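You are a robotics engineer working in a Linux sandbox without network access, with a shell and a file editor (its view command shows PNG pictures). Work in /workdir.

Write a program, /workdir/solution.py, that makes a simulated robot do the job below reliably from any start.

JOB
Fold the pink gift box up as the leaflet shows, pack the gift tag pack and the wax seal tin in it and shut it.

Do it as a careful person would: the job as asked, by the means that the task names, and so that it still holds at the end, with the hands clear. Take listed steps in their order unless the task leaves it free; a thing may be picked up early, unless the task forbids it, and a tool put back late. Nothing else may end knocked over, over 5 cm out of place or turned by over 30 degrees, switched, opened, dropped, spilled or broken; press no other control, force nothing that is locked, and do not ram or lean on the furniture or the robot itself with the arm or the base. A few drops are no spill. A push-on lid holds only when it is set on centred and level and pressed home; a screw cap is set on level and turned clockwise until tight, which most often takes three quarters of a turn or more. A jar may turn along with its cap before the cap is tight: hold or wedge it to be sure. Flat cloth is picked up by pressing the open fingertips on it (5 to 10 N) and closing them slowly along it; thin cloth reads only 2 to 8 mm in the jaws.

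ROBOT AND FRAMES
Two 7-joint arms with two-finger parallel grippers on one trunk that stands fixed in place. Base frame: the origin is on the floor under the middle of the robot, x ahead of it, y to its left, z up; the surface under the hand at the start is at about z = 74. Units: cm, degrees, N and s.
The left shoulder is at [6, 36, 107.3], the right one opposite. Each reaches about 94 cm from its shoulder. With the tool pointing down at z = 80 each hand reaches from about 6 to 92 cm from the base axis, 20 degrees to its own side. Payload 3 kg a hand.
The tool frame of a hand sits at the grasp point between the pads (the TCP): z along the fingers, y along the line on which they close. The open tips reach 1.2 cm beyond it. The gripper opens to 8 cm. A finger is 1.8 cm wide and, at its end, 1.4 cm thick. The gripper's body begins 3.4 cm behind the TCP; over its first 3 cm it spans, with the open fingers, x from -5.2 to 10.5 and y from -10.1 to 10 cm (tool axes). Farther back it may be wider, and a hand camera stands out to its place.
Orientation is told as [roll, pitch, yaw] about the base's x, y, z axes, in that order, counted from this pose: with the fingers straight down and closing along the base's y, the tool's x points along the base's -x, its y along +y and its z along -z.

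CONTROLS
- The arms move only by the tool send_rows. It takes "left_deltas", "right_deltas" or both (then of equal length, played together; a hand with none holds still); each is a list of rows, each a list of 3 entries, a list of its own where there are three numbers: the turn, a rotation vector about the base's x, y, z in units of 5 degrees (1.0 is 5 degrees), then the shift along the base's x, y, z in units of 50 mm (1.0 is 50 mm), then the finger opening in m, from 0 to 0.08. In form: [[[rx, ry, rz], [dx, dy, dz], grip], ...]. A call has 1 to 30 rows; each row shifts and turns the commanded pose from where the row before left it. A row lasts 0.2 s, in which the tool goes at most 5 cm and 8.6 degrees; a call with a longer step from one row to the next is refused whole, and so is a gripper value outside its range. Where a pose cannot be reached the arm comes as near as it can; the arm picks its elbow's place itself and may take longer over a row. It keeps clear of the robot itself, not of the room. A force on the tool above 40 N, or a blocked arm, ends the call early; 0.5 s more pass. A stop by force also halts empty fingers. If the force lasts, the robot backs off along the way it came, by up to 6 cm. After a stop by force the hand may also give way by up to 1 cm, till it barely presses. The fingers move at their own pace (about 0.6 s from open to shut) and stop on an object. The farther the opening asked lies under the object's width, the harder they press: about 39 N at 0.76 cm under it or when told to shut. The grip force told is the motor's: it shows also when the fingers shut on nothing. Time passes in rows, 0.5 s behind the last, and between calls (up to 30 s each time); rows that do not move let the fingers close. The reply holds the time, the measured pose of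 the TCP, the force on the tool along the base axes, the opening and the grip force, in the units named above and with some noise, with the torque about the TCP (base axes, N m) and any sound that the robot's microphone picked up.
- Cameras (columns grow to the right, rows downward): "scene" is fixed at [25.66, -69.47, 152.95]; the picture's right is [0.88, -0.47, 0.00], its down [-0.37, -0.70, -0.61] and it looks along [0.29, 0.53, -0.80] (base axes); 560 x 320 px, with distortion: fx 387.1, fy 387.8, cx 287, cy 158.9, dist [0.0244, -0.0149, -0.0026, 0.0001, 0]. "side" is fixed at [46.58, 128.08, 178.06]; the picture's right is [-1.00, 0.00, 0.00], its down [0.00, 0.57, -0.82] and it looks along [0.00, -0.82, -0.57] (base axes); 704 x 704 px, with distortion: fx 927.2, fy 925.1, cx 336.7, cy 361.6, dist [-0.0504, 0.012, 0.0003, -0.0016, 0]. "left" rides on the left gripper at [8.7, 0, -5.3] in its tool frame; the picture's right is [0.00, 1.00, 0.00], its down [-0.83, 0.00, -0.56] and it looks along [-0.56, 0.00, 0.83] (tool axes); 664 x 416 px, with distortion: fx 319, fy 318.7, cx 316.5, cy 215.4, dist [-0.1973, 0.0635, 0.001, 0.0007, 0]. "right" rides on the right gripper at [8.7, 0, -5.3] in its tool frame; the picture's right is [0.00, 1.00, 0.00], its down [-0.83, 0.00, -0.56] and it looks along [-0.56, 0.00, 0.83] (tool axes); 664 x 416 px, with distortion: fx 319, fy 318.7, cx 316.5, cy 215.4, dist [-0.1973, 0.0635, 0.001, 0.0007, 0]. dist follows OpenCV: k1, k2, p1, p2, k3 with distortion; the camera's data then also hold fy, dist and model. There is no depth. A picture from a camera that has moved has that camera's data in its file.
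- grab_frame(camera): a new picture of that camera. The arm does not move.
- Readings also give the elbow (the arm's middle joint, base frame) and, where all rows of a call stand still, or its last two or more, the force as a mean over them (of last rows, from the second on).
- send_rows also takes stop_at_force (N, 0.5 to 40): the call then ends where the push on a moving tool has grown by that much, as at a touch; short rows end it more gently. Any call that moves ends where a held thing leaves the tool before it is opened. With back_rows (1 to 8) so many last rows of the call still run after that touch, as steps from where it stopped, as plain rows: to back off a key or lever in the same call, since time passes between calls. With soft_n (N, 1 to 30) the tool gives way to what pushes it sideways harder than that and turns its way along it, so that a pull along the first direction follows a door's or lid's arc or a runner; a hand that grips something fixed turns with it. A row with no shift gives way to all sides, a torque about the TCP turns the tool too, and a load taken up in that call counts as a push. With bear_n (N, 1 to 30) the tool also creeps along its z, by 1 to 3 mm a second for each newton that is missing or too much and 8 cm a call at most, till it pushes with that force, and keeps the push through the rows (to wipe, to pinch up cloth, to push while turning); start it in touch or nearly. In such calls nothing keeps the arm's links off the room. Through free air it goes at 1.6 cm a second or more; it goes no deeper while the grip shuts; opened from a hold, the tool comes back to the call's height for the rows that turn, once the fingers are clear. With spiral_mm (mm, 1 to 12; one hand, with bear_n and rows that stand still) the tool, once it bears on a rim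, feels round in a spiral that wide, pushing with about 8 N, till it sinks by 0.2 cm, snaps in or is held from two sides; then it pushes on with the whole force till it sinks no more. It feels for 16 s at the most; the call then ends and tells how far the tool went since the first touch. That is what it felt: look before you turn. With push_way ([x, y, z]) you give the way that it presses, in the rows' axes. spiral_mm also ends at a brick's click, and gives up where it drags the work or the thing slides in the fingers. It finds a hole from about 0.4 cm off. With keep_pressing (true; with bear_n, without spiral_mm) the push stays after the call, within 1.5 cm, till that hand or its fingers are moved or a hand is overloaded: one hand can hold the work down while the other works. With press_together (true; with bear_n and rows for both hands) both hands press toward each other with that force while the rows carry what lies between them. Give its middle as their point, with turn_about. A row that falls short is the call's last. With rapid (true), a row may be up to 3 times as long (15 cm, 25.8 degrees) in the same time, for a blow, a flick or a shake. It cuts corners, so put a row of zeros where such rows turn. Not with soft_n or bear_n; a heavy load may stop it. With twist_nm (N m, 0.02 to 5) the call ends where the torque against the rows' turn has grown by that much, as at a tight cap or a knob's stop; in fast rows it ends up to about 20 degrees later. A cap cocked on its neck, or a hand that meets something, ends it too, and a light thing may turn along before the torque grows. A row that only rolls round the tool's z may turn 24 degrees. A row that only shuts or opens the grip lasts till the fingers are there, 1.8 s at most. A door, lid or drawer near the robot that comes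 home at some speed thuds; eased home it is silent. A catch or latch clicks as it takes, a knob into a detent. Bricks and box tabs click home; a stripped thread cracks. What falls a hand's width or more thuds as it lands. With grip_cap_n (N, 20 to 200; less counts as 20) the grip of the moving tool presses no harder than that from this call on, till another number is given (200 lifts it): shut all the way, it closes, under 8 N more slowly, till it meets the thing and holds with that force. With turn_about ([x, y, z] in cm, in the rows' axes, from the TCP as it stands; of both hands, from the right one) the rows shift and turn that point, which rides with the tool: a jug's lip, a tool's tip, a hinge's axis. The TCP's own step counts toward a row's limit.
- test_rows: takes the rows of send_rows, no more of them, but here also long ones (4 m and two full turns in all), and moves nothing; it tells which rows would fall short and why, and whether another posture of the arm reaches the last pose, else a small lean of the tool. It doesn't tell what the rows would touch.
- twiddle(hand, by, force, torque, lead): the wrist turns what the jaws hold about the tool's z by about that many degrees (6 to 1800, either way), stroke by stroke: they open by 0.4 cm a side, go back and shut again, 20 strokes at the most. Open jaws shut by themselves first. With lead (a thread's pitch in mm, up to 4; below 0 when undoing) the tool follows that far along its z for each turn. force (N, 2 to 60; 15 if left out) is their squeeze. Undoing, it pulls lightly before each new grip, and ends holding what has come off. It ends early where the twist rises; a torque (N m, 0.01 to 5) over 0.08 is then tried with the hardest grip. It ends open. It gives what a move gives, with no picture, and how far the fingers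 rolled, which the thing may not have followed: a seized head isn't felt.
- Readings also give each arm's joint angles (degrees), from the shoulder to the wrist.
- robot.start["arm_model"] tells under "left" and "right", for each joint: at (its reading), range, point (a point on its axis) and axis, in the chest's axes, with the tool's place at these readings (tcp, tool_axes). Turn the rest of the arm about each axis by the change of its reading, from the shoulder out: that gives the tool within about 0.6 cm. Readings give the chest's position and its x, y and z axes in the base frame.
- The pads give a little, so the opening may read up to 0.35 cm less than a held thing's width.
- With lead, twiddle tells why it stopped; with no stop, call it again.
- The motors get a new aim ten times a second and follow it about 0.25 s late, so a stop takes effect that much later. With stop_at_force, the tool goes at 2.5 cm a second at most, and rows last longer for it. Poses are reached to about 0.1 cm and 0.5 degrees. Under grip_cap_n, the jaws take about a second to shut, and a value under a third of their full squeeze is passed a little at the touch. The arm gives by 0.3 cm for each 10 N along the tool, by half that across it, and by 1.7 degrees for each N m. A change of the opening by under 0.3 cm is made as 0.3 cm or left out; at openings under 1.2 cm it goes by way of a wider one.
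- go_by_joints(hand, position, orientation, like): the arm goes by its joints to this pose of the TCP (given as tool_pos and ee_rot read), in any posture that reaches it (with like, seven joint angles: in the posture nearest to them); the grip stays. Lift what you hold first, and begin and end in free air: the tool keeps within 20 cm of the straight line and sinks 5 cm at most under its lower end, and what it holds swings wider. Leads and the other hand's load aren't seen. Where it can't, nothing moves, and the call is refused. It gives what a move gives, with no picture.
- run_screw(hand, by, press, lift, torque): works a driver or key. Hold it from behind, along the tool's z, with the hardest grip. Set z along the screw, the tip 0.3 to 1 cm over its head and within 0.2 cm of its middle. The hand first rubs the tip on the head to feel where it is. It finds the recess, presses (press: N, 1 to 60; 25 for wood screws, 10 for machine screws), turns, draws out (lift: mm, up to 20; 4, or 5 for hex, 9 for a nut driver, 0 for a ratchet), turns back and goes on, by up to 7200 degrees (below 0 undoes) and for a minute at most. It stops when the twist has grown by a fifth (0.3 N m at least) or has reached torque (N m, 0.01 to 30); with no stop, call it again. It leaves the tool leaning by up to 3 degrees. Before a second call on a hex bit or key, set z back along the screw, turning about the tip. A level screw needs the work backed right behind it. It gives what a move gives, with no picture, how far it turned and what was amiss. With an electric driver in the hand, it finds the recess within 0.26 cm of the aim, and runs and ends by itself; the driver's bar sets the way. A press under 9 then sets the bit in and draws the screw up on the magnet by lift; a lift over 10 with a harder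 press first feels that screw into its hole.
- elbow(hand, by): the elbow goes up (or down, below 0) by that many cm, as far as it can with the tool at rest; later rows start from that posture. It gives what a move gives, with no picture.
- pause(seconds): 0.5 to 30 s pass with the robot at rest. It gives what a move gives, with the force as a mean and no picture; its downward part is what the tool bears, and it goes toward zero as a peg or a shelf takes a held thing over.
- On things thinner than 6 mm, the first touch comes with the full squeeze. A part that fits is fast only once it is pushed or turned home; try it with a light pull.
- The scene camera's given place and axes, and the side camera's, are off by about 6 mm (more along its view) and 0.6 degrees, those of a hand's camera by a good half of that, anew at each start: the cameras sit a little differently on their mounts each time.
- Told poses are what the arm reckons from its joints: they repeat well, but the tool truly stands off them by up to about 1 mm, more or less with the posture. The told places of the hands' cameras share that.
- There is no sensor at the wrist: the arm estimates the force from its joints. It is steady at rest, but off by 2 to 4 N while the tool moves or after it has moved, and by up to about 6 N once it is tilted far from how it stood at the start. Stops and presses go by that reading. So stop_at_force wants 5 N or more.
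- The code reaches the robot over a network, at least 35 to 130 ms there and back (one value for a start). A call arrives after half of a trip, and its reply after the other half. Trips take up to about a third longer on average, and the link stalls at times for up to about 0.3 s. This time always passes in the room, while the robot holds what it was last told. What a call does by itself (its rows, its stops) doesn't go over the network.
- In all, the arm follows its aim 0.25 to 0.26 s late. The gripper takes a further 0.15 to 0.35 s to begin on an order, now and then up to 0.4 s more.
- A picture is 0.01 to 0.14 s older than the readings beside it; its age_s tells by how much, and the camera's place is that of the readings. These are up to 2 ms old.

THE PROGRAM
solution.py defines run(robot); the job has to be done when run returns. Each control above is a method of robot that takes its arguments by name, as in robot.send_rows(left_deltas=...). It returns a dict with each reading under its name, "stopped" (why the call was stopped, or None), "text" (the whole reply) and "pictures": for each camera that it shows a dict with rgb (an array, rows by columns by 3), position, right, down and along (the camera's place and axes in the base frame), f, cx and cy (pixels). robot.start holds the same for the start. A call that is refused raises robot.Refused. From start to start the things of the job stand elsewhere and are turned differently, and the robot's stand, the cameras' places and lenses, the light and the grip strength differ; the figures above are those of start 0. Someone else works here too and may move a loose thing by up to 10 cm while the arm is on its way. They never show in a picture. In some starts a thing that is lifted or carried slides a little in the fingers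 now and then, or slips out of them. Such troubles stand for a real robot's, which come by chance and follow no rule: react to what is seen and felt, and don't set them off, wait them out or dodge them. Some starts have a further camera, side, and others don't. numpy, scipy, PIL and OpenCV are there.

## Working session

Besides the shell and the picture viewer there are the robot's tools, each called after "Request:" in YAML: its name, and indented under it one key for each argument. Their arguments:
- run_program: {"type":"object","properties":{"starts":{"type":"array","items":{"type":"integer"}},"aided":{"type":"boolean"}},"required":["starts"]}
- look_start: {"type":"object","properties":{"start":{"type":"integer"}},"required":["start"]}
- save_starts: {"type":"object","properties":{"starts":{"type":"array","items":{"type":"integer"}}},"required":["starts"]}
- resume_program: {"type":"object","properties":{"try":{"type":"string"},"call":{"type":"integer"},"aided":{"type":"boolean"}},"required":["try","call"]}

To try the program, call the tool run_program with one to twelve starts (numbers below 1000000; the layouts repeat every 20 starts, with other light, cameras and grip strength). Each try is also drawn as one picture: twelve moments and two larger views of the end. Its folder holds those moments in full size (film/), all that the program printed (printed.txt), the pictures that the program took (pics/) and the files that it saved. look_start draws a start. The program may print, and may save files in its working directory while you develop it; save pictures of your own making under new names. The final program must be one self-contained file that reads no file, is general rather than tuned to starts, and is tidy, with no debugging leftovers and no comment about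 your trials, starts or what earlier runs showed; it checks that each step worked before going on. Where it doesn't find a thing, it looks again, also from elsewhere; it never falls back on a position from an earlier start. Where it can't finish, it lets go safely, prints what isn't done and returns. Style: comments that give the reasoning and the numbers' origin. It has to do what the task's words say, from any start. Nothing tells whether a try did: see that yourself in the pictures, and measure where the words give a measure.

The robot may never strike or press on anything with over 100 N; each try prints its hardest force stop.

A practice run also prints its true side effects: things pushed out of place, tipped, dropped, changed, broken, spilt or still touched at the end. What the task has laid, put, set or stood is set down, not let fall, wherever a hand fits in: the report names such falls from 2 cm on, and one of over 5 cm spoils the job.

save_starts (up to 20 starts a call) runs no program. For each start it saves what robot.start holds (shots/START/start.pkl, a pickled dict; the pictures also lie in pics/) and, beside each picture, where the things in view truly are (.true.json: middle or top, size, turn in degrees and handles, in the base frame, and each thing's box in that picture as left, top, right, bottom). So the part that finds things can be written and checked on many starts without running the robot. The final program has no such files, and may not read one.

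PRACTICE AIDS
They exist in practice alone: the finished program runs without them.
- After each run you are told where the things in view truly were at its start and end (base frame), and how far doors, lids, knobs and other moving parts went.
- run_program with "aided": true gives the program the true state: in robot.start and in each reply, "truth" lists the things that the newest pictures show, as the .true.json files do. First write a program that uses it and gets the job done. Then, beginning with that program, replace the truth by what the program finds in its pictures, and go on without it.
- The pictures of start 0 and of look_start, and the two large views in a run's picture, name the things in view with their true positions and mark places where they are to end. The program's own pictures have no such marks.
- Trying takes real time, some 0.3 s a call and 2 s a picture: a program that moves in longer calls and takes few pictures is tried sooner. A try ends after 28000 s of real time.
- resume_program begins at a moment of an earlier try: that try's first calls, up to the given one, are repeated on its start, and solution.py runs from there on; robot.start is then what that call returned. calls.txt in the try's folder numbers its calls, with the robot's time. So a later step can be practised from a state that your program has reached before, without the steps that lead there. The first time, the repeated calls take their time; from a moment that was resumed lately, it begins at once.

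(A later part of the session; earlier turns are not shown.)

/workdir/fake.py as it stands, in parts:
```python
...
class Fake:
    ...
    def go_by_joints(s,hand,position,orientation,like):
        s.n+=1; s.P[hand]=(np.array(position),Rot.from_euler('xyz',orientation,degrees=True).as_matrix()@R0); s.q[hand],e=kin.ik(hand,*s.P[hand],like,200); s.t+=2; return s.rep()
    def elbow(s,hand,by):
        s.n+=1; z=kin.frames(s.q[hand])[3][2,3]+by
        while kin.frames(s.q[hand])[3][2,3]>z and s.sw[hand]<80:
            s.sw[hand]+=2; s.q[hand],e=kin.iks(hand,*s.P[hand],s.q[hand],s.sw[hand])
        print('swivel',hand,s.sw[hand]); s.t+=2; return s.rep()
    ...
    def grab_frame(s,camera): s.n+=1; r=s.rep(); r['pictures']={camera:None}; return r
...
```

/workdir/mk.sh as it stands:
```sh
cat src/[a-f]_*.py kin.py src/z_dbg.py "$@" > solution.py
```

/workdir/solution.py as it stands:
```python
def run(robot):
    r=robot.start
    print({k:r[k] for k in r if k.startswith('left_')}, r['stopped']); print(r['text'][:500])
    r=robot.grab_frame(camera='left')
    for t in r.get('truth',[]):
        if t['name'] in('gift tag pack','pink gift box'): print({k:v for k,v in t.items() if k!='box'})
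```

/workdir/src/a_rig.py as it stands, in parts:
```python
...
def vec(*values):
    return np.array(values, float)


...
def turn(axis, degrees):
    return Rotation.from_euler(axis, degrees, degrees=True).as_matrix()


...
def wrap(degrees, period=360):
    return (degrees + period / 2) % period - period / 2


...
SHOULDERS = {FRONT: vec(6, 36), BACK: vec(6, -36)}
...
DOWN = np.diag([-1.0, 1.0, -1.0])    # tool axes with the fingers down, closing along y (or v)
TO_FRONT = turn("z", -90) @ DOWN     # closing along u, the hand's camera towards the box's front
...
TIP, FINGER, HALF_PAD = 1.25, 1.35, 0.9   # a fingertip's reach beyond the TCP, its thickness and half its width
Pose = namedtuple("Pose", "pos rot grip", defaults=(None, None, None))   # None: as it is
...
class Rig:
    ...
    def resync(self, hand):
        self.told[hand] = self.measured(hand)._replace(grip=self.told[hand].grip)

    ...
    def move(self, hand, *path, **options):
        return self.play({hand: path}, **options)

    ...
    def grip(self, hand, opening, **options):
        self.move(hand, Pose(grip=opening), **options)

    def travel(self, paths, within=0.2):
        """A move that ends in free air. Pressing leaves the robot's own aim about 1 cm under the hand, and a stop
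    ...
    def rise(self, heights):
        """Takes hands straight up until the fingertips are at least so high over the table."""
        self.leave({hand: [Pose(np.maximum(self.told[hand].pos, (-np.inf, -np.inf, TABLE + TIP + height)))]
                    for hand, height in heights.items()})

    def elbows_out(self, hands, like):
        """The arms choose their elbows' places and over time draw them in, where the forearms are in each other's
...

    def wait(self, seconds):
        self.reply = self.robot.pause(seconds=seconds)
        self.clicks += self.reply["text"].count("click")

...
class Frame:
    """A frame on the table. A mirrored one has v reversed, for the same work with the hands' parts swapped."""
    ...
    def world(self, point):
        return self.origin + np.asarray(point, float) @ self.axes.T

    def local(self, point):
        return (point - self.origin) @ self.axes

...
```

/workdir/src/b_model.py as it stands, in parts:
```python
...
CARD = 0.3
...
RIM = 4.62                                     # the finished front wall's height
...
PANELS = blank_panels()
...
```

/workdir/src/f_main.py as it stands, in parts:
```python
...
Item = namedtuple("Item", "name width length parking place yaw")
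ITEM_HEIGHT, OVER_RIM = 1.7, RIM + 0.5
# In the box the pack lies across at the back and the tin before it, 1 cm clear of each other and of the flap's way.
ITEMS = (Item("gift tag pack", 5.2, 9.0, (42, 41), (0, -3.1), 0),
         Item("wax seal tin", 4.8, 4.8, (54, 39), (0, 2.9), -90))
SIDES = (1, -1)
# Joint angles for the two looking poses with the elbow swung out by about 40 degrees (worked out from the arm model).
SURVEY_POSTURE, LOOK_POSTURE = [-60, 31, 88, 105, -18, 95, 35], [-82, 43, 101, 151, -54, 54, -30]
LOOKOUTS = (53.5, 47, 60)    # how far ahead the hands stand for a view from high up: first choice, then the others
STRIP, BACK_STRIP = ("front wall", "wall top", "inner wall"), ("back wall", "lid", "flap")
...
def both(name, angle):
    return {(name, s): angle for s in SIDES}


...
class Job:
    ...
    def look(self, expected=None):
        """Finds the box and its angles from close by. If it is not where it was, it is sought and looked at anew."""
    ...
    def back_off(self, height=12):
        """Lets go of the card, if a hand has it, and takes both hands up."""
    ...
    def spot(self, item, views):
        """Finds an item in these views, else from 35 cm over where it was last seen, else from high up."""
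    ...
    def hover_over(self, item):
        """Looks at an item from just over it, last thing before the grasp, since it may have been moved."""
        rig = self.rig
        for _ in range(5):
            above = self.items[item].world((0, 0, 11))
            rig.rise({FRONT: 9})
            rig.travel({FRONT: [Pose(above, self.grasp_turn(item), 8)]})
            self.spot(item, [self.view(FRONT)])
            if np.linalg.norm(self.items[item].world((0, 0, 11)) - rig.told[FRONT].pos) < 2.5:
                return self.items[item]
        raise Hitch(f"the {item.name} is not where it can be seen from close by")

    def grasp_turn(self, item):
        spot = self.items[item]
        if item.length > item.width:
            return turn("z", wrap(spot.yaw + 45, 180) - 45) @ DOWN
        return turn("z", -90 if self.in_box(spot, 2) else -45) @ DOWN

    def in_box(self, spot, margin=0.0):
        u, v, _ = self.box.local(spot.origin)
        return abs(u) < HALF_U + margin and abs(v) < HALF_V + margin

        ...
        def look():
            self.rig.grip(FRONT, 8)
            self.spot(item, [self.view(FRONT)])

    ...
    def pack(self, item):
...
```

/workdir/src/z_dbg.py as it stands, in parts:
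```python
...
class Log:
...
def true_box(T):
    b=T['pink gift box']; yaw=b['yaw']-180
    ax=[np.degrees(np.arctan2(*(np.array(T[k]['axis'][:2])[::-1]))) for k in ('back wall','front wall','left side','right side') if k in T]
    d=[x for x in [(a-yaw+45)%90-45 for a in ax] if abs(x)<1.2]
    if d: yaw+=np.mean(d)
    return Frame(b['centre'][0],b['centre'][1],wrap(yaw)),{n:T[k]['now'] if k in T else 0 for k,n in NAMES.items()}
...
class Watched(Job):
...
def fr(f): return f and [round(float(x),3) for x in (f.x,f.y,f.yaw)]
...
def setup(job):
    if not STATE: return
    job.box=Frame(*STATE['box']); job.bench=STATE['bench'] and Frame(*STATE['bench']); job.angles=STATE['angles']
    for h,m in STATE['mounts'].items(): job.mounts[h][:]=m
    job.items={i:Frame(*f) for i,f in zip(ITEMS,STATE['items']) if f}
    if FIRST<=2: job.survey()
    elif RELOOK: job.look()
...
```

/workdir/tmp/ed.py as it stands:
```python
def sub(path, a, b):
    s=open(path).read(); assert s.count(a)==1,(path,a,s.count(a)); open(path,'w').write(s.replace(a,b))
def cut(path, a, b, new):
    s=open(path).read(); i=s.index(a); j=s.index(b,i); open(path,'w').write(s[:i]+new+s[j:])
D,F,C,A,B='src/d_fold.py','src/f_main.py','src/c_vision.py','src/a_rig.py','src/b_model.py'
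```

```bash
cd /workdir; cat runs/122_start262/printed.txt | cut -c1-400 | head -30; sed -n 322,345p runs/121_start262/calls.txt | cut -c1-200
```

```text
{'left_tool_pos': [43.82, 14.99, 79.76], 'left_ee_rot': [-0.6, 0.0, -0.1], 'left_contact_force': [-0.6, -0.8, 4.1], 'left_moment': [-0.16, -0.07, -0.16], 'left_opening': 5.08, 'left_grasp_force': 20.4, 'left_joint angles': [-41.7, 37.6, 60.3, 143.5, -66.3, 34.7, 74.3], 'left_elbow': [27.61, 45.61, 129.89]} stopped in row 12 (left hand): the force on the tool passed its limit at 40 N (the readings 
time_s: 618.6
left_tool_pos: [43.82, 14.99, 79.76]
left_ee_rot: [-0.6, 0.0, -0.1]
left_contact_force: [-0.6, -0.8, 4.1]
left_moment: [-0.16, -0.07, -0.16]
left_opening: 5.08
left_grasp_force: 20.4
left_joint angles: [-41.7, 37.6, 60.3, 143.5, -66.3, 34.7, 74.3]
left_elbow: [27.61, 45.61, 129.89]
right_tool_pos: [43.93, -16.36, 91.23]
right_ee_rot: [-0.1, 0.1, 90.4]
right_contact_force: [0.0, -1.0, -0.9]
right_moment: [0.14, -0.02, 0.0]
right_opening: 3.96
right_grasp_force: 0.0
right_joint angle
{'name': 'pink gift box', 'centre': [43.3, 4.4, 74.1], 'size': [16.3, 15.3, 0.3], 'yaw': 176.0, 'tilt': 0, 'foot_top_z': [74.0, 74.3]}
{'name': 'gift tag pack', 'centre': [44.0, 15.0, 78.7], 'size': [5.2, 9.0, 1.7], 'yaw': -90.0, 'tilt': 4, 'foot_top_z': [77.5, 79.9]}
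322 595.4 s send_rows
323 596.6 s send_rows
324 598.4 s send_rows
325 601.6 s send_rows
326 602.4 s send_rows
327 602.5 s grab_frame
328 605.0 s send_rows
329 607.9 s send_rows
330 607.9 s grab_frame
331 610.7 s send_rows
332 613.7 s send_rows
333 615.4 s send_rows
334 618.6 s send_rows
335 619.6 s send_rows
336 621.6 s send_rows
337 622.5 s send_rows
338 623.2 s send_rows
339 624.0 s send_rows
340 624.9 s send_rows
341 627.9 s send_rows
342 628.0 s grab_frame
343 630.2 s send_rows
344 630.3 s grab_frame
345 633.4 s send_rows
```

```bash
cd /workdir; cp -r src old/src_v4; python - <<'E'
exec(open('tmp/ed.py').read())
sub(F,'''ITEM_HEIGHT, OVER_RIM = 1.7, RIM + 0.5
''','''ITEM_HEIGHT = 1.7
OVER_RIM = RIM + 1.5    # the pads hold an item by 1.45 cm, so it clears the rim however far it slides in them
''')
sub(F,'(42, 41), (0, -3.1)','(48, 43), (0, -3.1)')
sub(F,'(54, 39), (0, 2.9)','(60, 40), (0, 2.9)')
sub(F,'''# Joint angles for the two looking poses with the elbow swung out by about 40 degrees (worked out from the arm model).
SURVEY_POSTURE, LOOK_POSTURE = [-60, 31, 88, 105, -18, 95, 35], [-82, 43, 101, 151, -54, 54, -30]
''','''# Joint angles with the elbow swung out by 40 to 55 degrees, worked out from the arm model: for the two looking poses,
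# and for the table within 36 cm of the shoulder, where an upright elbow would have to bend past its stop.
SURVEY_POSTURE, LOOK_POSTURE = [-60, 31, 88, 105, -18, 95, 35], [-82, 43, 101, 151, -54, 54, -30]
NEAR_POSTURE = [-120, 55, 92, 166, -80, 57, 40]
''')
sub(F,'''            rig.travel({FRONT: [Pose(above, self.grasp_turn(item), 8)]})
''','''            rig.travel({FRONT: [Pose(above, self.grasp_turn(item), 8)]})
            if np.linalg.norm(above[:2] - SHOULDERS[FRONT]) < 36:
                rig.elbows_out([FRONT], NEAR_POSTURE)
''')
E
cat > tmp/x.py <<'E'
STATE=dict(box=[43.4,18.1,1],bench=[42.4,3,0],angles={**dict.fromkeys(PANELS,0.0),**both('side',89),**both('front ear',89),**both('back ear',89),**both('wing',93),'front wall':89,'wall top':79,'inner wall':100,'back wall':21,'lid':17,'flap':68},mounts={},items=[[34.3,40.9,0],[54,38.8,0]])
def run(robot):
    job=Watched(Log(robot)); job.rig.robot.n=356; job.back_off(); setup(job); job.look()
    for item in ITEMS:
        job.pack(item)
    print(job.rig.robot.T['gift tag pack'],job.rig.robot.T['wax seal tin'])
E
sh mk.sh tmp/x.py
```

```text
(no output)
```

Request:
resume_program:
  try: "121_start263"
  call: 356
  aided: true

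```text
start 263: the program crashed; ended at 847 s after 96 calls; force stops 0; side effects: none; picture: runs/124_start263/film.png
truly, at the start (base frame, cm): pink gift box middle [45.1, -11.9, 74.1], turned 178.0 degrees; gift tag pack middle [39.4, 16.8, 74.8], turned 87.0 degrees; pink gift box inside top [45.1, -12.0, 74.3], turned 178.0 degrees; wax seal tin middle [49.1, 17.7, 74.8], turned -77.0 degrees; pink gift box left back ear middle [55.1, -22.0, 74.1], turned to 0.0 degrees (shut 90.0, open 0.0); iron type holder middle [64.0, 9.0, 75.0], turned -90.0 degrees; pink gift box back wall middle [44.8, -21.7, 74.1], turned to -0.0 degrees (shut 90.0, open 0.0); pink gift box left side middle [55.4, -12.2, 74.1], turned to 0.0 degrees (shut 90.0, open 0.0); pink gift box inner wall middle [45.6, 2.9, 74.1], turned to 0.0 degrees (shut 90.0, open 0.0); pink gift box left lid wing middle [53.8, -31.6, 74.1], turned to 0.0 degrees (shut 90.0, open 0.0); pink gift box lid middle [44.5, -31.0, 74.1], turned to 0.0 degrees (shut 90.0, open 0.0); pink gift box wall top middle [45.5, 0.4, 74.1], turned to -0.0 degrees (shut 90.0, open 0.0); pink gift box right back ear middle [34.5, -21.3, 74.1], turned to 0.0 degrees (shut 90.0, open 0.0); pink gift box left front ear middle [55.7, -2.2, 74.1], turned to -0.0 degrees (shut 90.0, open 0.0); pink gift box right side middle [34.8, -11.5, 74.1], turned to 0.0 degrees (shut 90.0, open 0.0); pink gift box front wall middle [45.4, -2.0, 74.1], turned to -0.0 degrees (shut 90.0, open 0.0)
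truly, at the end (base frame, cm): pink gift box middle [43.4, 18.1, 74.1], turned -179.0 degrees; gift tag pack middle [34.3, 40.9, 74.8], turned 90.0 degrees; pink gift box inside top [43.4, 17.9, 74.3], turned -179.0 degrees; wax seal tin middle [54.0, 38.8, 74.8], turned -72.0 degrees; pink gift box lid flap middle [43.9, -4.4, 86.1], turned to 67.7 degrees (shut 90.0, open 0.0); pink gift box lid middle [43.8, 0.7, 80.1], turned to 16.8 degrees (shut 90.0, open 0.0); pink gift box right lid wing middle [36.1, 1.3, 81.6], turned to 92.3 degrees (shut 90.0, open 0.0); pink gift box left lid wing middle [51.4, 1.7, 81.6], turned to 93.4 degrees (shut 90.0, open 0.0); pink gift box back wall middle [43.6, 8.4, 74.9], turned to 21.1 degrees (shut 90.0, open 0.0); pink gift box right back ear middle [37.8, 10.5, 76.3], turned to 87.8 degrees (shut 90.0, open 0.0); pink gift box left back ear middle [49.3, 10.9, 76.3], turned to 90.7 degrees (shut 90.0, open 0.0); pink gift box wall top middle [43.3, 25.4, 78.5], turned to 77.9 degrees (shut 90.0, open 0.0); pink gift box right front ear middle [37.8, 25.3, 76.3], turned to 89.5 degrees (shut 90.0, open 0.0); pink gift box front wall middle [43.3, 25.7, 76.3], turned to 89.5 degrees (shut 90.0, open 0.0); pink gift box inner wall middle [43.3, 25.0, 76.5], turned to 100.9 degrees (shut 90.0, open 0.0); roller handle middle [64.0, -41.1, 76.5], turned -90.0 degrees
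truly, parts that move: pink gift box left back ear turns from 90 (shut) to 0 (open) degrees: 0 at the start, 0 to 90.7 on the way, 90.7 at the end; pink gift box back wall turns from 90 (shut) to 0 (open) degrees: -0 at the start, -0 to 21.1 on the way, 21.1 at the end; pink gift box left side turns from 90 (shut) to 0 (open) degrees: 0 at the start, 0 to 89.4 on the way, 89.4 at the end; pink gift box inner wall turns from 90 (shut) to 0 (open) degrees: 0 at the start, 0 to 100.9 on the way, 100.9 at the end; pink gift box left lid wing turns from 90 (shut) to 0 (open) degrees: 0 at the start, 0 to 93.4 on the way, 93.4 at the end; pink gift box lid turns from 90 (shut) to 0 (open) degrees: 0 at the start, 0 to 16.8 on the way, 16.8 at the end; pink gift box wall top turns from 90 (shut) to 0 (open) degrees: -0 at the start, -0 to 77.9 on the way, 77.9 at the end; pink gift box right back ear turns from 90 (shut) to 0 (open) degrees: 0 at the start, 0 to 87.8 on the way, 87.8 at the end
[371|690]S 43.6 18.1 1.6 q0.59 err 0.22 0.04 0.4 
[373|699] 43.5 17.7 1.0 q0.99 err 0.05 -0.43 -0.1 
   376 pack 34.8 40.9 0 s0.83 err 0.5 -0.0
   377 left hand joint 4 at its end (1 is at the shoulder); short by 3.1 cm and 0.0 degrees)
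packing the gift tag pack: a finger met something on its way down to the gift tag pack
[383|718] 43.5 17.7 1.0 q1.00 err 0.08 -0.41 -0.2 
   386 pack 34.4 40.6 0 s0.82 err 0.1 -0.3
   389 pack 34.8 40.9 0 s0.80 err 0.5 -0.0
   390 left hand joint 4 at its end (1 is at the shoulder); short by 3.3 cm and 0.0 degrees)
packing the gift tag pack: the jaws do not hold the gift tag pack across
[399|752] 43.5 17.7 1.0 q1.00 err 0.09 -0.39 -0.2 
   402 pack 34.4 40.6 0 s0.82 err 0.1 -0.3
   405 pack 34.8 40.9 0 s0.81 err 0.5 -0.0
   406 left hand joint 4 at its end (1 is at the shoulder); short by 3.1 cm and 0.0 degrees)
packing the gift tag pack: a finger met something on its way down to the gift tag pack
[412|777] 43.5 17.7 1.0 q0.99 err 0.05 -0.41 -0.1 
   415 pack 34.4 40.6 0 s0.81 err 0.1 -0.3
   418 pack 34.8 40.9 0 s0.83 err 0.5 -0.0
   419 left hand joint 4 at its end (1 is at the shoulder); short by 3.1 cm and 0.0 degrees)
packing the gift tag pack: the jaws do not hold the gift tag pack across
[428|809] 43.5 17.7 1.0 q0.99 err 0.08 -0.43 -0.1 
   431 pack 34.4 40.6 0 s0.82 err 0.1 -0.3
   434 pack 34.8 40.9 0 s0.81 err 0.5 -0.0
   435 left hand joint 4 at its end (1 is at the shoulder); short by 3.1 cm and 0.0 degrees)
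packing the gift tag pack: the jaws do not hold the gift tag pack across
[444|842] 43.5 17.7 1.0 q1.00 err 0.09 -0.42 -0.1 
   447 pack 34.4 40.6 0 s0.82 err 0.1 -0.3
Traceback (most recent call last):
  File "solution.py", line 1546, in run
    job.pack(item)
    ~~~~~~~~^^^^^^
  File "solution.py", line 1162, in pack
    self.step(f"packing the {item.name}", act, lambda: self.spot(item, self.look()), done, tries=5)
    ~~~~~~~~~^^^^^^^^^^^^^^^^^^^^^^^^^^^^^^^^^^^^^^^^^^^^^^^^^^^^^^^^^^^^^^^^^^^^^^^^^^^^^^^^^^^^^^
  File "solution.py", line 1060, in step
    raise GiveUp(what)
<run_path>.GiveUp: packing the gift tag pack
```

```bash
cd /workdir; sed -n 14,36p runs/124_start263/joints.txt | cut -c1-260; sed -n 372,382p runs/124_start263/calls.txt
```

```text
378 708.4 [-73.5, 2.7, 57.6, 173.1, -21.1, 6.0, 4.8] [-68.8, 50.9, 92.9, 144.9, -62.9, 60.3, -21.7] (42.6, (8, 13), (8, 14)) P [34.93, 40.71, 80.53] [44.52, -16.72, 91.22] F [-1.2, 0.8, 2.1] [1.0, -0.6, 0.6] op 8.0 8.0 stopped in row 4 (left hand): the arm was
379 710.6 [-42.7, -23.5, 44.9, 173.5, 36.9, 28.6, -33.9] [-68.7, 50.9, 92.9, 144.8, -62.8, 60.3, -21.7] (37.4, (5, 5), (6, 3)) P [34.88, 40.69, 87.32] [44.54, -16.71, 91.22] F [-2.3, 0.0, 1.6] [1.9, -1.2, 0.2] op 8.0 8.0 
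380 711.4 [-43.1, -23.2, 45.1, 173.3, 36.5, 28.5, -33.7] [-68.8, 50.9, 92.9, 144.9, -62.9, 60.3, -21.7] (37.4, (5, 5), (6, 3)) P [34.97, 40.71, 87.27] [44.52, -16.75, 91.22] F [-1.7, -0.5, 2.2] [1.9, -1.6, 0.0] op 8.0 8.0 
381 714.6 [-23.7, -18.1, 40.6, 157.2, 18.9, 38.4, -88.6] [-70.6, 50.9, 93.8, 146.1, -63.0, 60.2, -21.5] (27.7, (5, 7), (6, 3)) P [43.32, 26.62, 93.3] [44.06, -17.34, 91.23] F [-1.1, 1.4, 1.3] [1.4, -0.8, -0.1] op 8.0 8.0 
382 718.1 [-94.8, 46.7, 104.4, 153.3, -56.2, 57.9, -34.7] [-70.7, 50.9, 93.8, 146.1, -63.0, 60.2, -21.6] (32.1, (8, 14), (8, 15)) P [43.31, 26.64, 93.3] [44.08, -17.37, 91.22] F [-0.1, 0.0, -0.3] [1.3, -0.7, 0.4] op 8.0 8.0 
384 721.2 [-99.1, 51.3, 114.9, 150.6, -50.0, 67.3, -36.7] [-70.6, 50.9, 93.7, 146.1, -63.0, 60.2, -21.6] (32.7, (8, 14), (8, 15)) P [43.29, 26.68, 99.26] [44.09, -17.36, 91.21] F [-2.6, -0.7, 0.6] [1.5, -0.7, 0.1] op 8.0 8.0 
385 722.9 [-136.4, 76.1, 122.8, 158.9, -54.7, 88.0, -64.1] [-70.6, 50.9, 93.8, 146.1, -63.0, 60.2, -21.5] (53.5, (8, 14), (8, 15)) P [34.84, 46.78, 101.99] [44.08, -17.34, 91.23] F [0.3, 0.2, -0.2] [0.6, -1.6, -0.1] op 8.0 8.0 
387 726.0 [-136.5, 76.1, 122.8, 158.8, -54.8, 88.1, -64.2] [-70.7, 50.9, 93.8, 146.1, -63.0, 60.2, -21.6] (53.7, (8, 14), (8, 15)) P [34.86, 46.87, 101.99] [44.08, -17.38, 91.22] F [-1.8, -0.1, 1.2] [0.3, -1.1, -0.1] op 8.0 8.0 
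388 728.8 [-139.9, 22.0, 114.7, 172.4, -50.5, 26.4, 24.1] [-70.7, 50.9, 93.8, 146.1, -63.0, 60.2, -21.6] (42.7, (8, 13), (8, 14)) P [34.41, 40.68, 84.93] [44.06, -17.37, 91.24] F [-2.0, 0.4, 1.0] [0.3, -0.5, -0.2] op 8.0 8.0 
390 732.8 [-102.8, 1.4, 89.2, 173.8, -12.3, 6.3, -1.7] [-70.7, 50.9, 93.8, 146.1, -63.0, 60.2, -21.6] (42.5, (5, 7), (8, 15)) P [34.81, 40.89, 80.91] [44.09, -17.38, 91.22] F [-0.7, -0.6, 1.7] [0.5, -0.3, -0.3] op 8.0 8.0 
391 736.2 [-48.0, 9.0, 23.9, 168.9, -52.2, 4.6, 27.4] [-70.7, 50.9, 93.8, 146.1, -63.0, 60.2, -21.6] (43.7, (8, 13), (8, 14)) P [34.84, 40.9, 78.76] [44.09, -17.38, 91.22] F [-2.5, 1.8, 3.1] [0.2, -1.0, 0.4] op 8.0 8.0 
392 739.1 [-48.0, 9.1, 23.8, 168.9, -52.2, 4.6, 27.4] [-70.7, 50.9, 93.8, 146.1, -63.0, 60.2, -21.6] (43.8, (8, 13), (8, 14)) P [34.84, 40.89, 78.76] [44.09, -17.38, 91.22] F [-2.4, 1.9, 3.2] [0.2, -1.0, 0.4] op 0.0 8.0 
393 741.7 [-42.1, -23.9, 43.6, 173.6, 35.4, 28.8, -33.2] [-70.7, 50.9, 93.8, 146.1, -62.9, 60.2, -21.6] (38.1, (5, 5), (6, 3)) P [34.87, 40.94, 87.54] [44.1, -17.41, 91.21] F [-3.5, -0.1, 0.3] [0.6, -0.1, -0.5] op 0.0 8.0 
394 742.6 [-46.4, -13.1, 47.4, 173.7, 32.2, 18.0, -30.5] [-70.7, 50.9, 93.8, 146.1, -63.0, 60.2, -21.6] (38.1, (5, 7), (8, 15)) P [34.85, 40.78, 84.29] [44.09, -17.44, 91.21] F [-2.1, 0.1, 2.0] [0.4, 0.1, 0.5] op 0.0 8.0 
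395 743.4 [-41.8, -23.0, 43.4, 173.8, 35.1, 27.8, -32.3] [-70.6, 50.9, 93.8, 146.1, -62.9, 60.2, -21.6] (38.1, (5, 5), (6, 3)) P [34.79, 40.84, 87.23] [44.11, -17.38, 91.21] F [-1.9, 0.6, 2.4] [0.0, 0.4, 0.4] op 0.0 8.0 
396 744.2 [-41.9, -23.0, 43.5, 173.7, 34.9, 27.9, -32.3] [-70.7, 50.9, 93.8, 146.1, -63.0, 60.2, -21.6] (38.1, (5, 5), (6, 3)) P [34.81, 40.84, 87.24] [44.11, -17.39, 91.21] F [-1.9, 1.3, 2.5] [0.1, 0.3, 0.3] op 0.0 8.0 
397 747.2 [-23.8, -18.0, 40.4, 157.1, 18.9, 38.6, -89.0] [-70.2, 50.6, 93.7, 145.8, -62.6, 60.6, -21.5] (27.7, (5, 7), (6, 3)) P [43.31, 26.83, 93.25] [44.06, -17.32, 91.23] F [-1.6, -0.3, 1.1] [0.5, 0.2, 0.6] op 8.0 8.0 
398 752.3 [-94.8, 46.9, 104.3, 153.2, -56.5, 57.9, -34.8] [-70.2, 50.6, 93.7, 145.8, -62.6, 60.6, -21.6] (32.0, (8, 14), (8, 15)) P [43.35, 26.66, 93.27] [44.07, -17.31, 91.23] F [-2.5, 1.6, 2.2] [0.8, 0.2, -0.3] op 8.0 8.0 
400 755.4 [-99.0, 51.5, 114.8, 150.6, -50.2, 67.4, -36.8] [-70.2, 50.6, 93.7, 145.8, -62.6, 60.6, -21.6] (32.6, (8, 14), (8, 15)) P [43.35, 26.73, 99.25] [44.08, -17.31, 91.22] F [-2.0, 1.4, 1.6] [1.0, 0.0, -0.4] op 8.0 8.0 
401 757.0 [-136.5, 76.1, 122.8, 158.8, -54.6, 88.1, -63.9] [-70.2, 50.6, 93.8, 145.8, -62.6, 60.6, -21.5] (53.5, (8, 14), (8, 15)) P [34.85, 46.87, 102.01] [44.06, -17.28, 91.23] F [-2.3, 1.1, 1.9] [0.9, 0.2, 0.8] op 8.0 8.0 
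403 759.7 [-136.4, 75.9, 122.9, 158.7, -54.6, 88.3, -63.8] [-70.2, 50.6, 93.8, 145.8, -62.6, 60.6, -21.5] (53.5, (8, 14), (8, 15)) P [34.85, 46.87, 102.01] [44.07, -17.31, 91.23] F [-2.6, 1.1, 0.1] [0.8, 0.4, 0.9] op 8.0 8.0 
404 762.5 [-140.0, 22.3, 114.8, 172.4, -50.6, 26.6, 24.2] [-70.2, 50.6, 93.8, 145.8, -62.6, 60.6, -21.5] (42.6, (8, 13), (8, 14)) P [34.39, 40.65, 84.97] [44.05, -17.3, 91.24] F [-3.1, -0.1, 1.2] [1.0, 0.6, 0.9] op 8.0 8.0 
406 766.4 [-91.8, 1.4, 78.2, 173.8, -11.6, 6.1, -2.2] [-70.2, 50.6, 93.8, 145.8, -62.6, 60.6, -21.5] (42.3, (5, 7), (8, 15)) P [34.78, 40.95, 80.81] [44.07, -17.29, 91.23] F [-0.6, 0.2, 0.4] [1.1, 0.8, 1.3] op 8.0 8.0 
372 698.8 s send_rows
373 698.9 s grab_frame
374 700.1 s send_rows
375 703.2 s send_rows
376 703.4 s grab_frame
377 706.7 s send_rows
378 708.4 s send_rows
379 710.6 s send_rows
380 711.4 s send_rows
381 714.6 s send_rows
382 718.1 s go_by_joints
```

```bash
cd /workdir; cat > tmp/x.py <<'E'
STATE=dict(box=[43.4,18.1,1],bench=[42.4,3,0],angles={**dict.fromkeys(PANELS,0.0),**both('side',89),**both('front ear',89),**both('back ear',89),**both('wing',93),'front wall':89,'wall top':79,'inner wall':100,'back wall':21,'lid':17,'flap':68},mounts={},items=[[34.3,40.9,0],[54,38.8,0]])
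def run(robot):
    job=Watched(Log(robot)); rig=job.rig; R=rig.robot; R.n=356; job.back_off(); setup(job)
    def tell(t): print(t,rig.reply['left_tool_pos'],rig.reply['left_joint angles'],rig.reply['left_elbow'])
    def joints(p,like):
        try: rig.reply=R.go_by_joints(hand='left',position=p,orientation=[0,0,0],like=like); rig.resync(FRONT); tell('joints')
        except R.Refused as e: print('REF',e)
    def down(x,y):
        rig.move(FRONT,Pose(vec(x,y,82),DOWN,7.8),Pose(vec(x,y,77.7))); tell('down')
        rig.move(FRONT,Pose(vec(x,y,76.2)),stop_at_force=12,step=0.2); tell('down')
        rig.move(FRONT,Pose(vec(x,y,78)),Pose(vec(44,34,78)),step=3); tell('off')
        rig.travel({FRONT:[Pose(vec(x,y,85))]}); tell('hover')
    rig.travel({FRONT:[Pose(vec(34.4,40.9,85),DOWN,8)]}); tell('hover')
    joints([34.4,40.9,85],NEAR_POSTURE)
    joints([34.4,40.9,85],[-129,40,98,170,-71,43,36])
    try: rig.reply=R.elbow(hand='left',by=-12); rig.resync(FRONT); tell('elbow'); print(rig.reply['text'][-300:])
    except R.Refused as e: print('REF',e)
    down(34.4,40.9)
E
sh mk.sh tmp/x.py
```

```text
(no output)
```

Request:
resume_program:
  try: "121_start263"
  call: 356

```text
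start 263: the program ran to its end; ended at 708 s after 23 calls; force stops 0; side effects: none; picture: runs/125_start263/film.png
truly, at the start (base frame, cm): pink gift box middle [45.1, -11.9, 74.1], turned 178.0 degrees; gift tag pack middle [39.4, 16.8, 74.8], turned 87.0 degrees; pink gift box inside top [45.1, -12.0, 74.3], turned 178.0 degrees; wax seal tin middle [49.1, 17.7, 74.8], turned -77.0 degrees; pink gift box left back ear middle [55.1, -22.0, 74.1], turned to 0.0 degrees (shut 90.0, open 0.0); iron type holder middle [64.0, 9.0, 75.0], turned -90.0 degrees; pink gift box back wall middle [44.8, -21.7, 74.1], turned to -0.0 degrees (shut 90.0, open 0.0); pink gift box left side middle [55.4, -12.2, 74.1], turned to 0.0 degrees (shut 90.0, open 0.0); pink gift box inner wall middle [45.6, 2.9, 74.1], turned to 0.0 degrees (shut 90.0, open 0.0); pink gift box left lid wing middle [53.8, -31.6, 74.1], turned to 0.0 degrees (shut 90.0, open 0.0); pink gift box lid middle [44.5, -31.0, 74.1], turned to 0.0 degrees (shut 90.0, open 0.0); pink gift box wall top middle [45.5, 0.4, 74.1], turned to -0.0 degrees (shut 90.0, open 0.0); pink gift box right back ear middle [34.5, -21.3, 74.1], turned to 0.0 degrees (shut 90.0, open 0.0); pink gift box left front ear middle [55.7, -2.2, 74.1], turned to -0.0 degrees (shut 90.0, open 0.0); pink gift box right side middle [34.8, -11.5, 74.1], turned to 0.0 degrees (shut 90.0, open 0.0); pink gift box front wall middle [45.4, -2.0, 74.1], turned to -0.0 degrees (shut 90.0, open 0.0)
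truly, at the end (base frame, cm): pink gift box middle [43.4, 18.1, 74.1], turned -179.0 degrees; gift tag pack middle [34.3, 40.9, 74.8], turned 90.0 degrees; pink gift box inside top [43.4, 17.9, 74.3], turned -179.0 degrees; wax seal tin middle [54.0, 38.8, 74.8], turned -72.0 degrees; pink gift box right front ear middle [37.8, 25.3, 76.3], turned to 89.5 degrees (shut 90.0, open 0.0); pink gift box wall top middle [43.3, 25.4, 78.5], turned to 77.9 degrees (shut 90.0, open 0.0); pink gift box front wall middle [43.3, 25.7, 76.3], turned to 89.5 degrees (shut 90.0, open 0.0); pink gift box inner wall middle [43.3, 25.0, 76.5], turned to 100.9 degrees (shut 90.0, open 0.0); pink gift box left front ear middle [48.7, 25.5, 76.3], turned to 89.5 degrees (shut 90.0, open 0.0); pink gift box right side middle [35.2, 17.9, 76.3], turned to 89.0 degrees (shut 90.0, open 0.0); pink gift box left side middle [51.6, 18.2, 76.3], turned to 89.4 degrees (shut 90.0, open 0.0); pink gift box right back ear middle [37.8, 10.5, 76.3], turned to 87.8 degrees (shut 90.0, open 0.0); pink gift box left back ear middle [49.3, 10.9, 76.3], turned to 90.7 degrees (shut 90.0, open 0.0); pink gift box lid flap middle [43.9, -4.4, 86.1], turned to 67.7 degrees (shut 90.0, open 0.0); pink gift box back wall middle [43.6, 8.4, 74.9], turned to 21.1 degrees (shut 90.0, open 0.0); pink gift box left lid wing middle [51.4, 1.7, 81.6], turned to 93.4 degrees (shut 90.0, open 0.0)
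truly, parts that move: pink gift box left back ear turns from 90 (shut) to 0 (open) degrees: 0 at the start, 0 to 90.7 on the way, 90.7 at the end; pink gift box back wall turns from 90 (shut) to 0 (open) degrees: -0 at the start, -0 to 21.1 on the way, 21.1 at the end; pink gift box left side turns from 90 (shut) to 0 (open) degrees: 0 at the start, 0 to 89.4 on the way, 89.4 at the end; pink gift box inner wall turns from 90 (shut) to 0 (open) degrees: 0 at the start, 0 to 100.9 on the way, 100.9 at the end; pink gift box left lid wing turns from 90 (shut) to 0 (open) degrees: 0 at the start, 0 to 93.4 on the way, 93.4 at the end; pink gift box lid turns from 90 (shut) to 0 (open) degrees: 0 at the start, 0 to 16.8 on the way, 16.8 at the end; pink gift box wall top turns from 90 (shut) to 0 (open) degrees: -0 at the start, -0 to 77.9 on the way, 77.9 at the end; pink gift box right back ear turns from 90 (shut) to 0 (open) degrees: 0 at the start, 0 to 87.8 on the way, 87.8 at the end
[371|692]S 43.6 18.2 1.7 q0.61 
hover [34.41, 40.84, 84.92] [-50.7, -18.0, 54.6, 173.7, 42.1, 22.0, -37.6] [7.9, 27.7, 138.8]
REF it found no way there; nothing moved
REF it found no way there; nothing moved
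elbow [34.41, 40.83, 84.97] [-72.7, -51.4, 86.2, 169.1, 77.9, 52.9, -59.3] [6.6, 10.3, 127.5]
right_moment: [0.23, 0.27, 0.03]
right_opening: 8.0
right_grasp_force: 0.0
right_joint angles: [-46.1, 37.0, 75.4, 90.3, -23.2, 101.5, 32.6]
right_elbow: [26.1, -45.4, 131.31]
chest position: [-0.0, -0.01, 107.29]
chest axes: [[1.0, 0.0, 0.0], [0.0, 1.0, 0.0001], [0.0, -0.0001, 1.0]]
stops so far: 1
down [34.42, 40.93, 77.71] [-90.6, -50.1, 109.8, 163.7, 95.4, 46.6, -69.1] [14.0, 9.99, 125.4]
down [34.43, 40.9, 76.13] [-93.7, -51.8, 114.1, 162.3, 99.2, 46.6, -71.1] [15.3, 9.6, 124.21]
off [44.02, 33.99, 77.99] [-91.7, -52.7, 111.7, 149.5, 85.4, 47.9, -51.7] [14.51, 9.32, 123.98]
hover [34.44, 40.92, 84.92] [-72.8, -48.9, 85.7, 169.2, 76.9, 50.7, -58.8] [6.9, 11.21, 128.5]
```

```bash
cd /workdir; python - <<'E'
exec(open('tmp/ed.py').read())
sub(F,'''# Joint angles with the elbow swung out by 40 to 55 degrees, worked out from the arm model: for the two looking poses,
# and for the table within 36 cm of the shoulder, where an upright elbow would have to bend past its stop.
SURVEY_POSTURE, LOOK_POSTURE = [-60, 31, 88, 105, -18, 95, 35], [-82, 43, 101, 151, -54, 54, -30]
NEAR_POSTURE = [-120, 55, 92, 166, -80, 57, 40]
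''','''# Joint angles for the two looking poses with the elbow swung out by about 40 degrees (worked out from the arm model).
SURVEY_POSTURE, LOOK_POSTURE = [-60, 31, 88, 105, -18, 95, 35], [-82, 43, 101, 151, -54, 54, -30]
''')
sub(F,'''            if np.linalg.norm(above[:2] - SHOULDERS[FRONT]) < 36:
                rig.elbows_out([FRONT], NEAR_POSTURE)
''','''            rig.free_elbow(FRONT)
''')
sub(A,'''    def wait(self, seconds):''','''    def free_elbow(self, hand):
        """To reach the table within 32 cm of the shoulder, an upright elbow would have to bend past its stop.
        Lowered to 127 cm, it swings to one side by 50 degrees, and the hand can come about 6 cm nearer."""
        drop = self.reply[hand + "_elbow"][2] - 127
        if drop > 2 and np.linalg.norm(self.told[hand].pos[:2] - SHOULDERS[hand]) < 32:
            with suppress(self.robot.Refused):
                self.reply = self.robot.elbow(hand=hand, by=-drop)
            self.resync(hand)

    def wait(self, seconds):''')
E
cat > tmp/h.py <<'E'
STATE=dict(box=[43.4,18.1,1],bench=[42.4,3,0],angles={**dict.fromkeys(PANELS,0.0),**both('side',89),**both('front ear',89),**both('back ear',89),**both('wing',93),'front wall':89,'wall top':79,'inner wall':100,'back wall':21,'lid':17,'flap':68},mounts={},items=[[34.3,40.9,0],[54,38.8,0]])
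def begin(robot):
    job=Watched(Log(robot)); job.rig.robot.n=356; job.back_off(); setup(job); job.look(); return job
def tr(job,tag='',pic=False):
    R=job.rig.robot
    if pic: R.grab_frame(camera='left')
    b=true_box(R.T)[0]; print(tag,R.n,'box',fr(b),*[(i.name[-4:],b.local(vec(*R.T[i.name]['centre'])).round(1),round(wrap(R.T[i.name]['yaw']+90-b.yaw,180)),R.T[i.name]['tilt']) for i in ITEMS if i.name in R.T])
def drop(job,item,v,u=0,h=None,yaw=0,moving=True):
    rig=job.rig; spot=job.hover_over(item); base=CARD if job.in_box(spot) else 0; g=TIP+.25; box=job.box; h=h or OVER_RIM
    rig.move(FRONT,Pose(spot.world((0,0,base+8)),job.grasp_turn(item),item.width+(1.2 if base else 2.6)),Pose(spot.world((0,0,base+g+1))),Pose(spot.world((0,0,base+g))),step=2)
    rig.grip(FRONT,0,grip_cap_n=25)
    rot=turn('z',box.yaw+item.yaw+yaw)@DOWN
    rig.move(FRONT,Pose(spot.world((0,0,OVER_RIM+g))),Pose(box.world((u,v,OVER_RIM+g)),rot),Pose(box.world((u,v,h+g))),step=3)
    rig.grip(FRONT,item.width+.5); rig.rise({FRONT:9}); job.items[item]=Frame(*box.world((u,v,0))[:2])
    job.look(); tr(job,f'dropped {v}')
E
cat > tmp/x.py <<'E'
def drag(job,item,to,force):
    rig=job.rig; spot=job.hover_over(item); rot=job.box.axes@TO_FRONT
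    base=CARD if job.in_box(spot) else 0
    rig.travel({FRONT:[Pose(spot.world((0,0,9)),rot,0)]})
    rig.move(FRONT,Pose(spot.world((0,0,base+ITEM_HEIGHT+TIP+.6))),step=2)
    rig.move(FRONT,Pose(spot.world((0,0,base+ITEM_HEIGHT+TIP-.05))),step=.2)
    rig.move(FRONT,*[Pose()]*3,Pose(vec(*job.box.world((*to,0))[:2],rig.told[FRONT].pos[2])),step=.5,bear_n=force,push_way=[0,0,-1])
    print(rig.reply['left_tool_pos'],rig.reply['left_contact_force'])
    rig.resync(FRONT); rig.rise({FRONT:9}); job.items[item]=Frame(*rig.told[FRONT].pos[:2]); job.look(); tr(job,'dragged')
def run(robot):
    job=begin(robot); P,T=ITEMS
    drop(job,P,3.9); drag(job,P,P.place,6)
    drop(job,T,4.2,u=2); drag(job,T,T.place,6)
E
sh mk.sh tmp/h.py tmp/x.py
```

```text
(no output)
```

Request:
resume_program:
  try: "121_start263"
  call: 356
  aided: true

```text
start 263: the program crashed; ended at 760 s after 48 calls; force stops 1, the hardest at 40 N; side effects: none; picture: runs/126_start263/film.png
truly, at the start (base frame, cm): pink gift box middle [45.1, -11.9, 74.1], turned 178.0 degrees; gift tag pack middle [39.4, 16.8, 74.8], turned 87.0 degrees; pink gift box inside top [45.1, -12.0, 74.3], turned 178.0 degrees; wax seal tin middle [49.1, 17.7, 74.8], turned -77.0 degrees; pink gift box left back ear middle [55.1, -22.0, 74.1], turned to 0.0 degrees (shut 90.0, open 0.0); iron type holder middle [64.0, 9.0, 75.0], turned -90.0 degrees; pink gift box back wall middle [44.8, -21.7, 74.1], turned to -0.0 degrees (shut 90.0, open 0.0); pink gift box left side middle [55.4, -12.2, 74.1], turned to 0.0 degrees (shut 90.0, open 0.0); pink gift box inner wall middle [45.6, 2.9, 74.1], turned to 0.0 degrees (shut 90.0, open 0.0); pink gift box left lid wing middle [53.8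, -31.6, 74.1], turned to 0.0 degrees (shut 90.0, open 0.0); pink gift box lid middle [44.5, -31.0, 74.1], turned to 0.0 degrees (shut 90.0, open 0.0); pink gift box wall top middle [45.5, 0.4, 74.1], turned to -0.0 degrees (shut 90.0, open 0.0); pink gift box right back ear middle [34.5, -21.3, 74.1], turned to 0.0 degrees (shut 90.0, open 0.0); pink gift box left front ear middle [55.7, -2.2, 74.1], turned to -0.0 degrees (shut 90.0, open 0.0); pink gift box right side middle [34.8, -11.5, 74.1], turned to 0.0 degrees (shut 90.0, open 0.0); pink gift box front wall middle [45.4, -2.0, 74.1], turned to -0.0 degrees (shut 90.0, open 0.0)
truly, at the end (base frame, cm): pink gift box middle [43.4, 18.1, 74.1], turned -179.0 degrees; gift tag pack middle [35.7, 36.8, 74.8], turned 90.0 degrees; pink gift box inside top [43.4, 17.9, 74.3], turned -179.0 degrees; wax seal tin middle [54.0, 38.8, 74.8], turned -72.0 degrees; pink gift box right front ear middle [37.8, 25.3, 76.3], turned to 89.5 degrees (shut 90.0, open 0.0); pink gift box front wall middle [43.3, 25.7, 76.3], turned to 89.5 degrees (shut 90.0, open 0.0); pink gift box wall top middle [43.3, 25.4, 78.5], turned to 77.9 degrees (shut 90.0, open 0.0); pink gift box inner wall middle [43.3, 25.0, 76.5], turned to 100.9 degrees (shut 90.0, open 0.0); pink gift box left front ear middle [48.7, 25.5, 76.3], turned to 89.5 degrees (shut 90.0, open 0.0); pink gift box right side middle [35.2, 17.9, 76.3], turned to 89.0 degrees (shut 90.0, open 0.0); pink gift box left side middle [51.6, 18.2, 76.3], turned to 89.4 degrees (shut 90.0, open 0.0); pink gift box right back ear middle [37.8, 10.5, 76.3], turned to 87.8 degrees (shut 90.0, open 0.0); pink gift box left back ear middle [49.3, 10.9, 76.3], turned to 90.7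 degrees (shut 90.0, open 0.0); pink gift box back wall middle [43.6, 8.4, 74.9], turned to 21.1 degrees (shut 90.0, open 0.0); pink gift box lid flap middle [43.9, -4.4, 86.1], turned to 67.7 degrees (shut 90.0, open 0.0); pink gift box right lid wing middle [36.1, 1.3, 81.6], turned to 92.3 degrees (shut 90.0, open 0.0)
truly, parts that move: pink gift box left back ear turns from 90 (shut) to 0 (open) degrees: 0 at the start, 0 to 90.7 on the way, 90.7 at the end; pink gift box back wall turns from 90 (shut) to 0 (open) degrees: -0 at the start, -0 to 21.1 on the way, 21.1 at the end; pink gift box left side turns from 90 (shut) to 0 (open) degrees: 0 at the start, 0 to 89.4 on the way, 89.4 at the end; pink gift box inner wall turns from 90 (shut) to 0 (open) degrees: 0 at the start, 0 to 100.9 on the way, 100.9 at the end; pink gift box left lid wing turns from 90 (shut) to 0 (open) degrees: 0 at the start, 0 to 93.4 on the way, 93.4 at the end; pink gift box lid turns from 90 (shut) to 0 (open) degrees: 0 at the start, 0 to 16.8 on the way, 16.8 at the end; pink gift box wall top turns from 90 (shut) to 0 (open) degrees: -0 at the start, -0 to 77.9 on the way, 77.9 at the end; pink gift box right back ear turns from 90 (shut) to 0 (open) degrees: 0 at the start, 0 to 87.8 on the way, 87.8 at the end
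[371|692]S 43.6 18.2 1.7 q0.60 err 0.20 0.11 0.5 
[373|700] 43.4 17.7 1.0 q0.98 err 0.03 -0.42 -0.2 
   376 left hand out of reach, approached as far as the arm can: row 1
   377 pack 34.8 40.9 0 s0.82 err 0.5 -0.0
   378 left hand joint 4 at its end (1 is at the shoulder); short by 0.7 cm and 0.0 degrees)
[385|721] 43.4 17.6 0.9 q0.99 err 0.01 -0.45 -0.2 
dropped 3.9 385 box [43.4, 18.1, 1.146] ('pack', array([-8.6, 23. ,  0.8]), -1, 0) (' tin', array([11. , 20.5,  0.8]), 17, 0)
   396 pack 35.0 40.9 0 s0.79 err 0.7 -0.0
   400 pack 35.0 40.9 0 s0.80 err 0.7 -0.0
Traceback (most recent call last):
  File "solution.py", line 1574, in run
    drop(job,P,3.9); drag(job,P,P.place,6)
                     ~~~~^^^^^^^^^^^^^^^^^
  File "solution.py", line 1569, in drag
    rig.move(FRONT,*[Pose()]*3,Pose(vec(*job.box.world((*to,0))[:2],rig.told[FRONT].pos[2])),step=.5,bear_n=force,push_way=[0,0,-1])
    ~~~~~~~~^^^^^^^^^^^^^^^^^^^^^^^^^^^^^^^^^^^^^^^^^^^^^^^^^^^^^^^^^^^^^^^^^^^^^^^^^^^^^^^^^^^^^^^^^^^^^^^^^^^^^^^^^^^^^^^^^^^^^^^^
  File "solution.py", line 120, in move
    return self.play({hand: path}, **options)
           ~~~~~~~~~^^^^^^^^^^^^^^^^^^^^^^^^^
  File "solution.py", line 116, in play
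    raise Hitch(why.split(";")[0])
<run_path>.Hitch: stopped in row 19 (left hand): the force on the tool passed its limit at 40 N (the readings are from after the stop)
```

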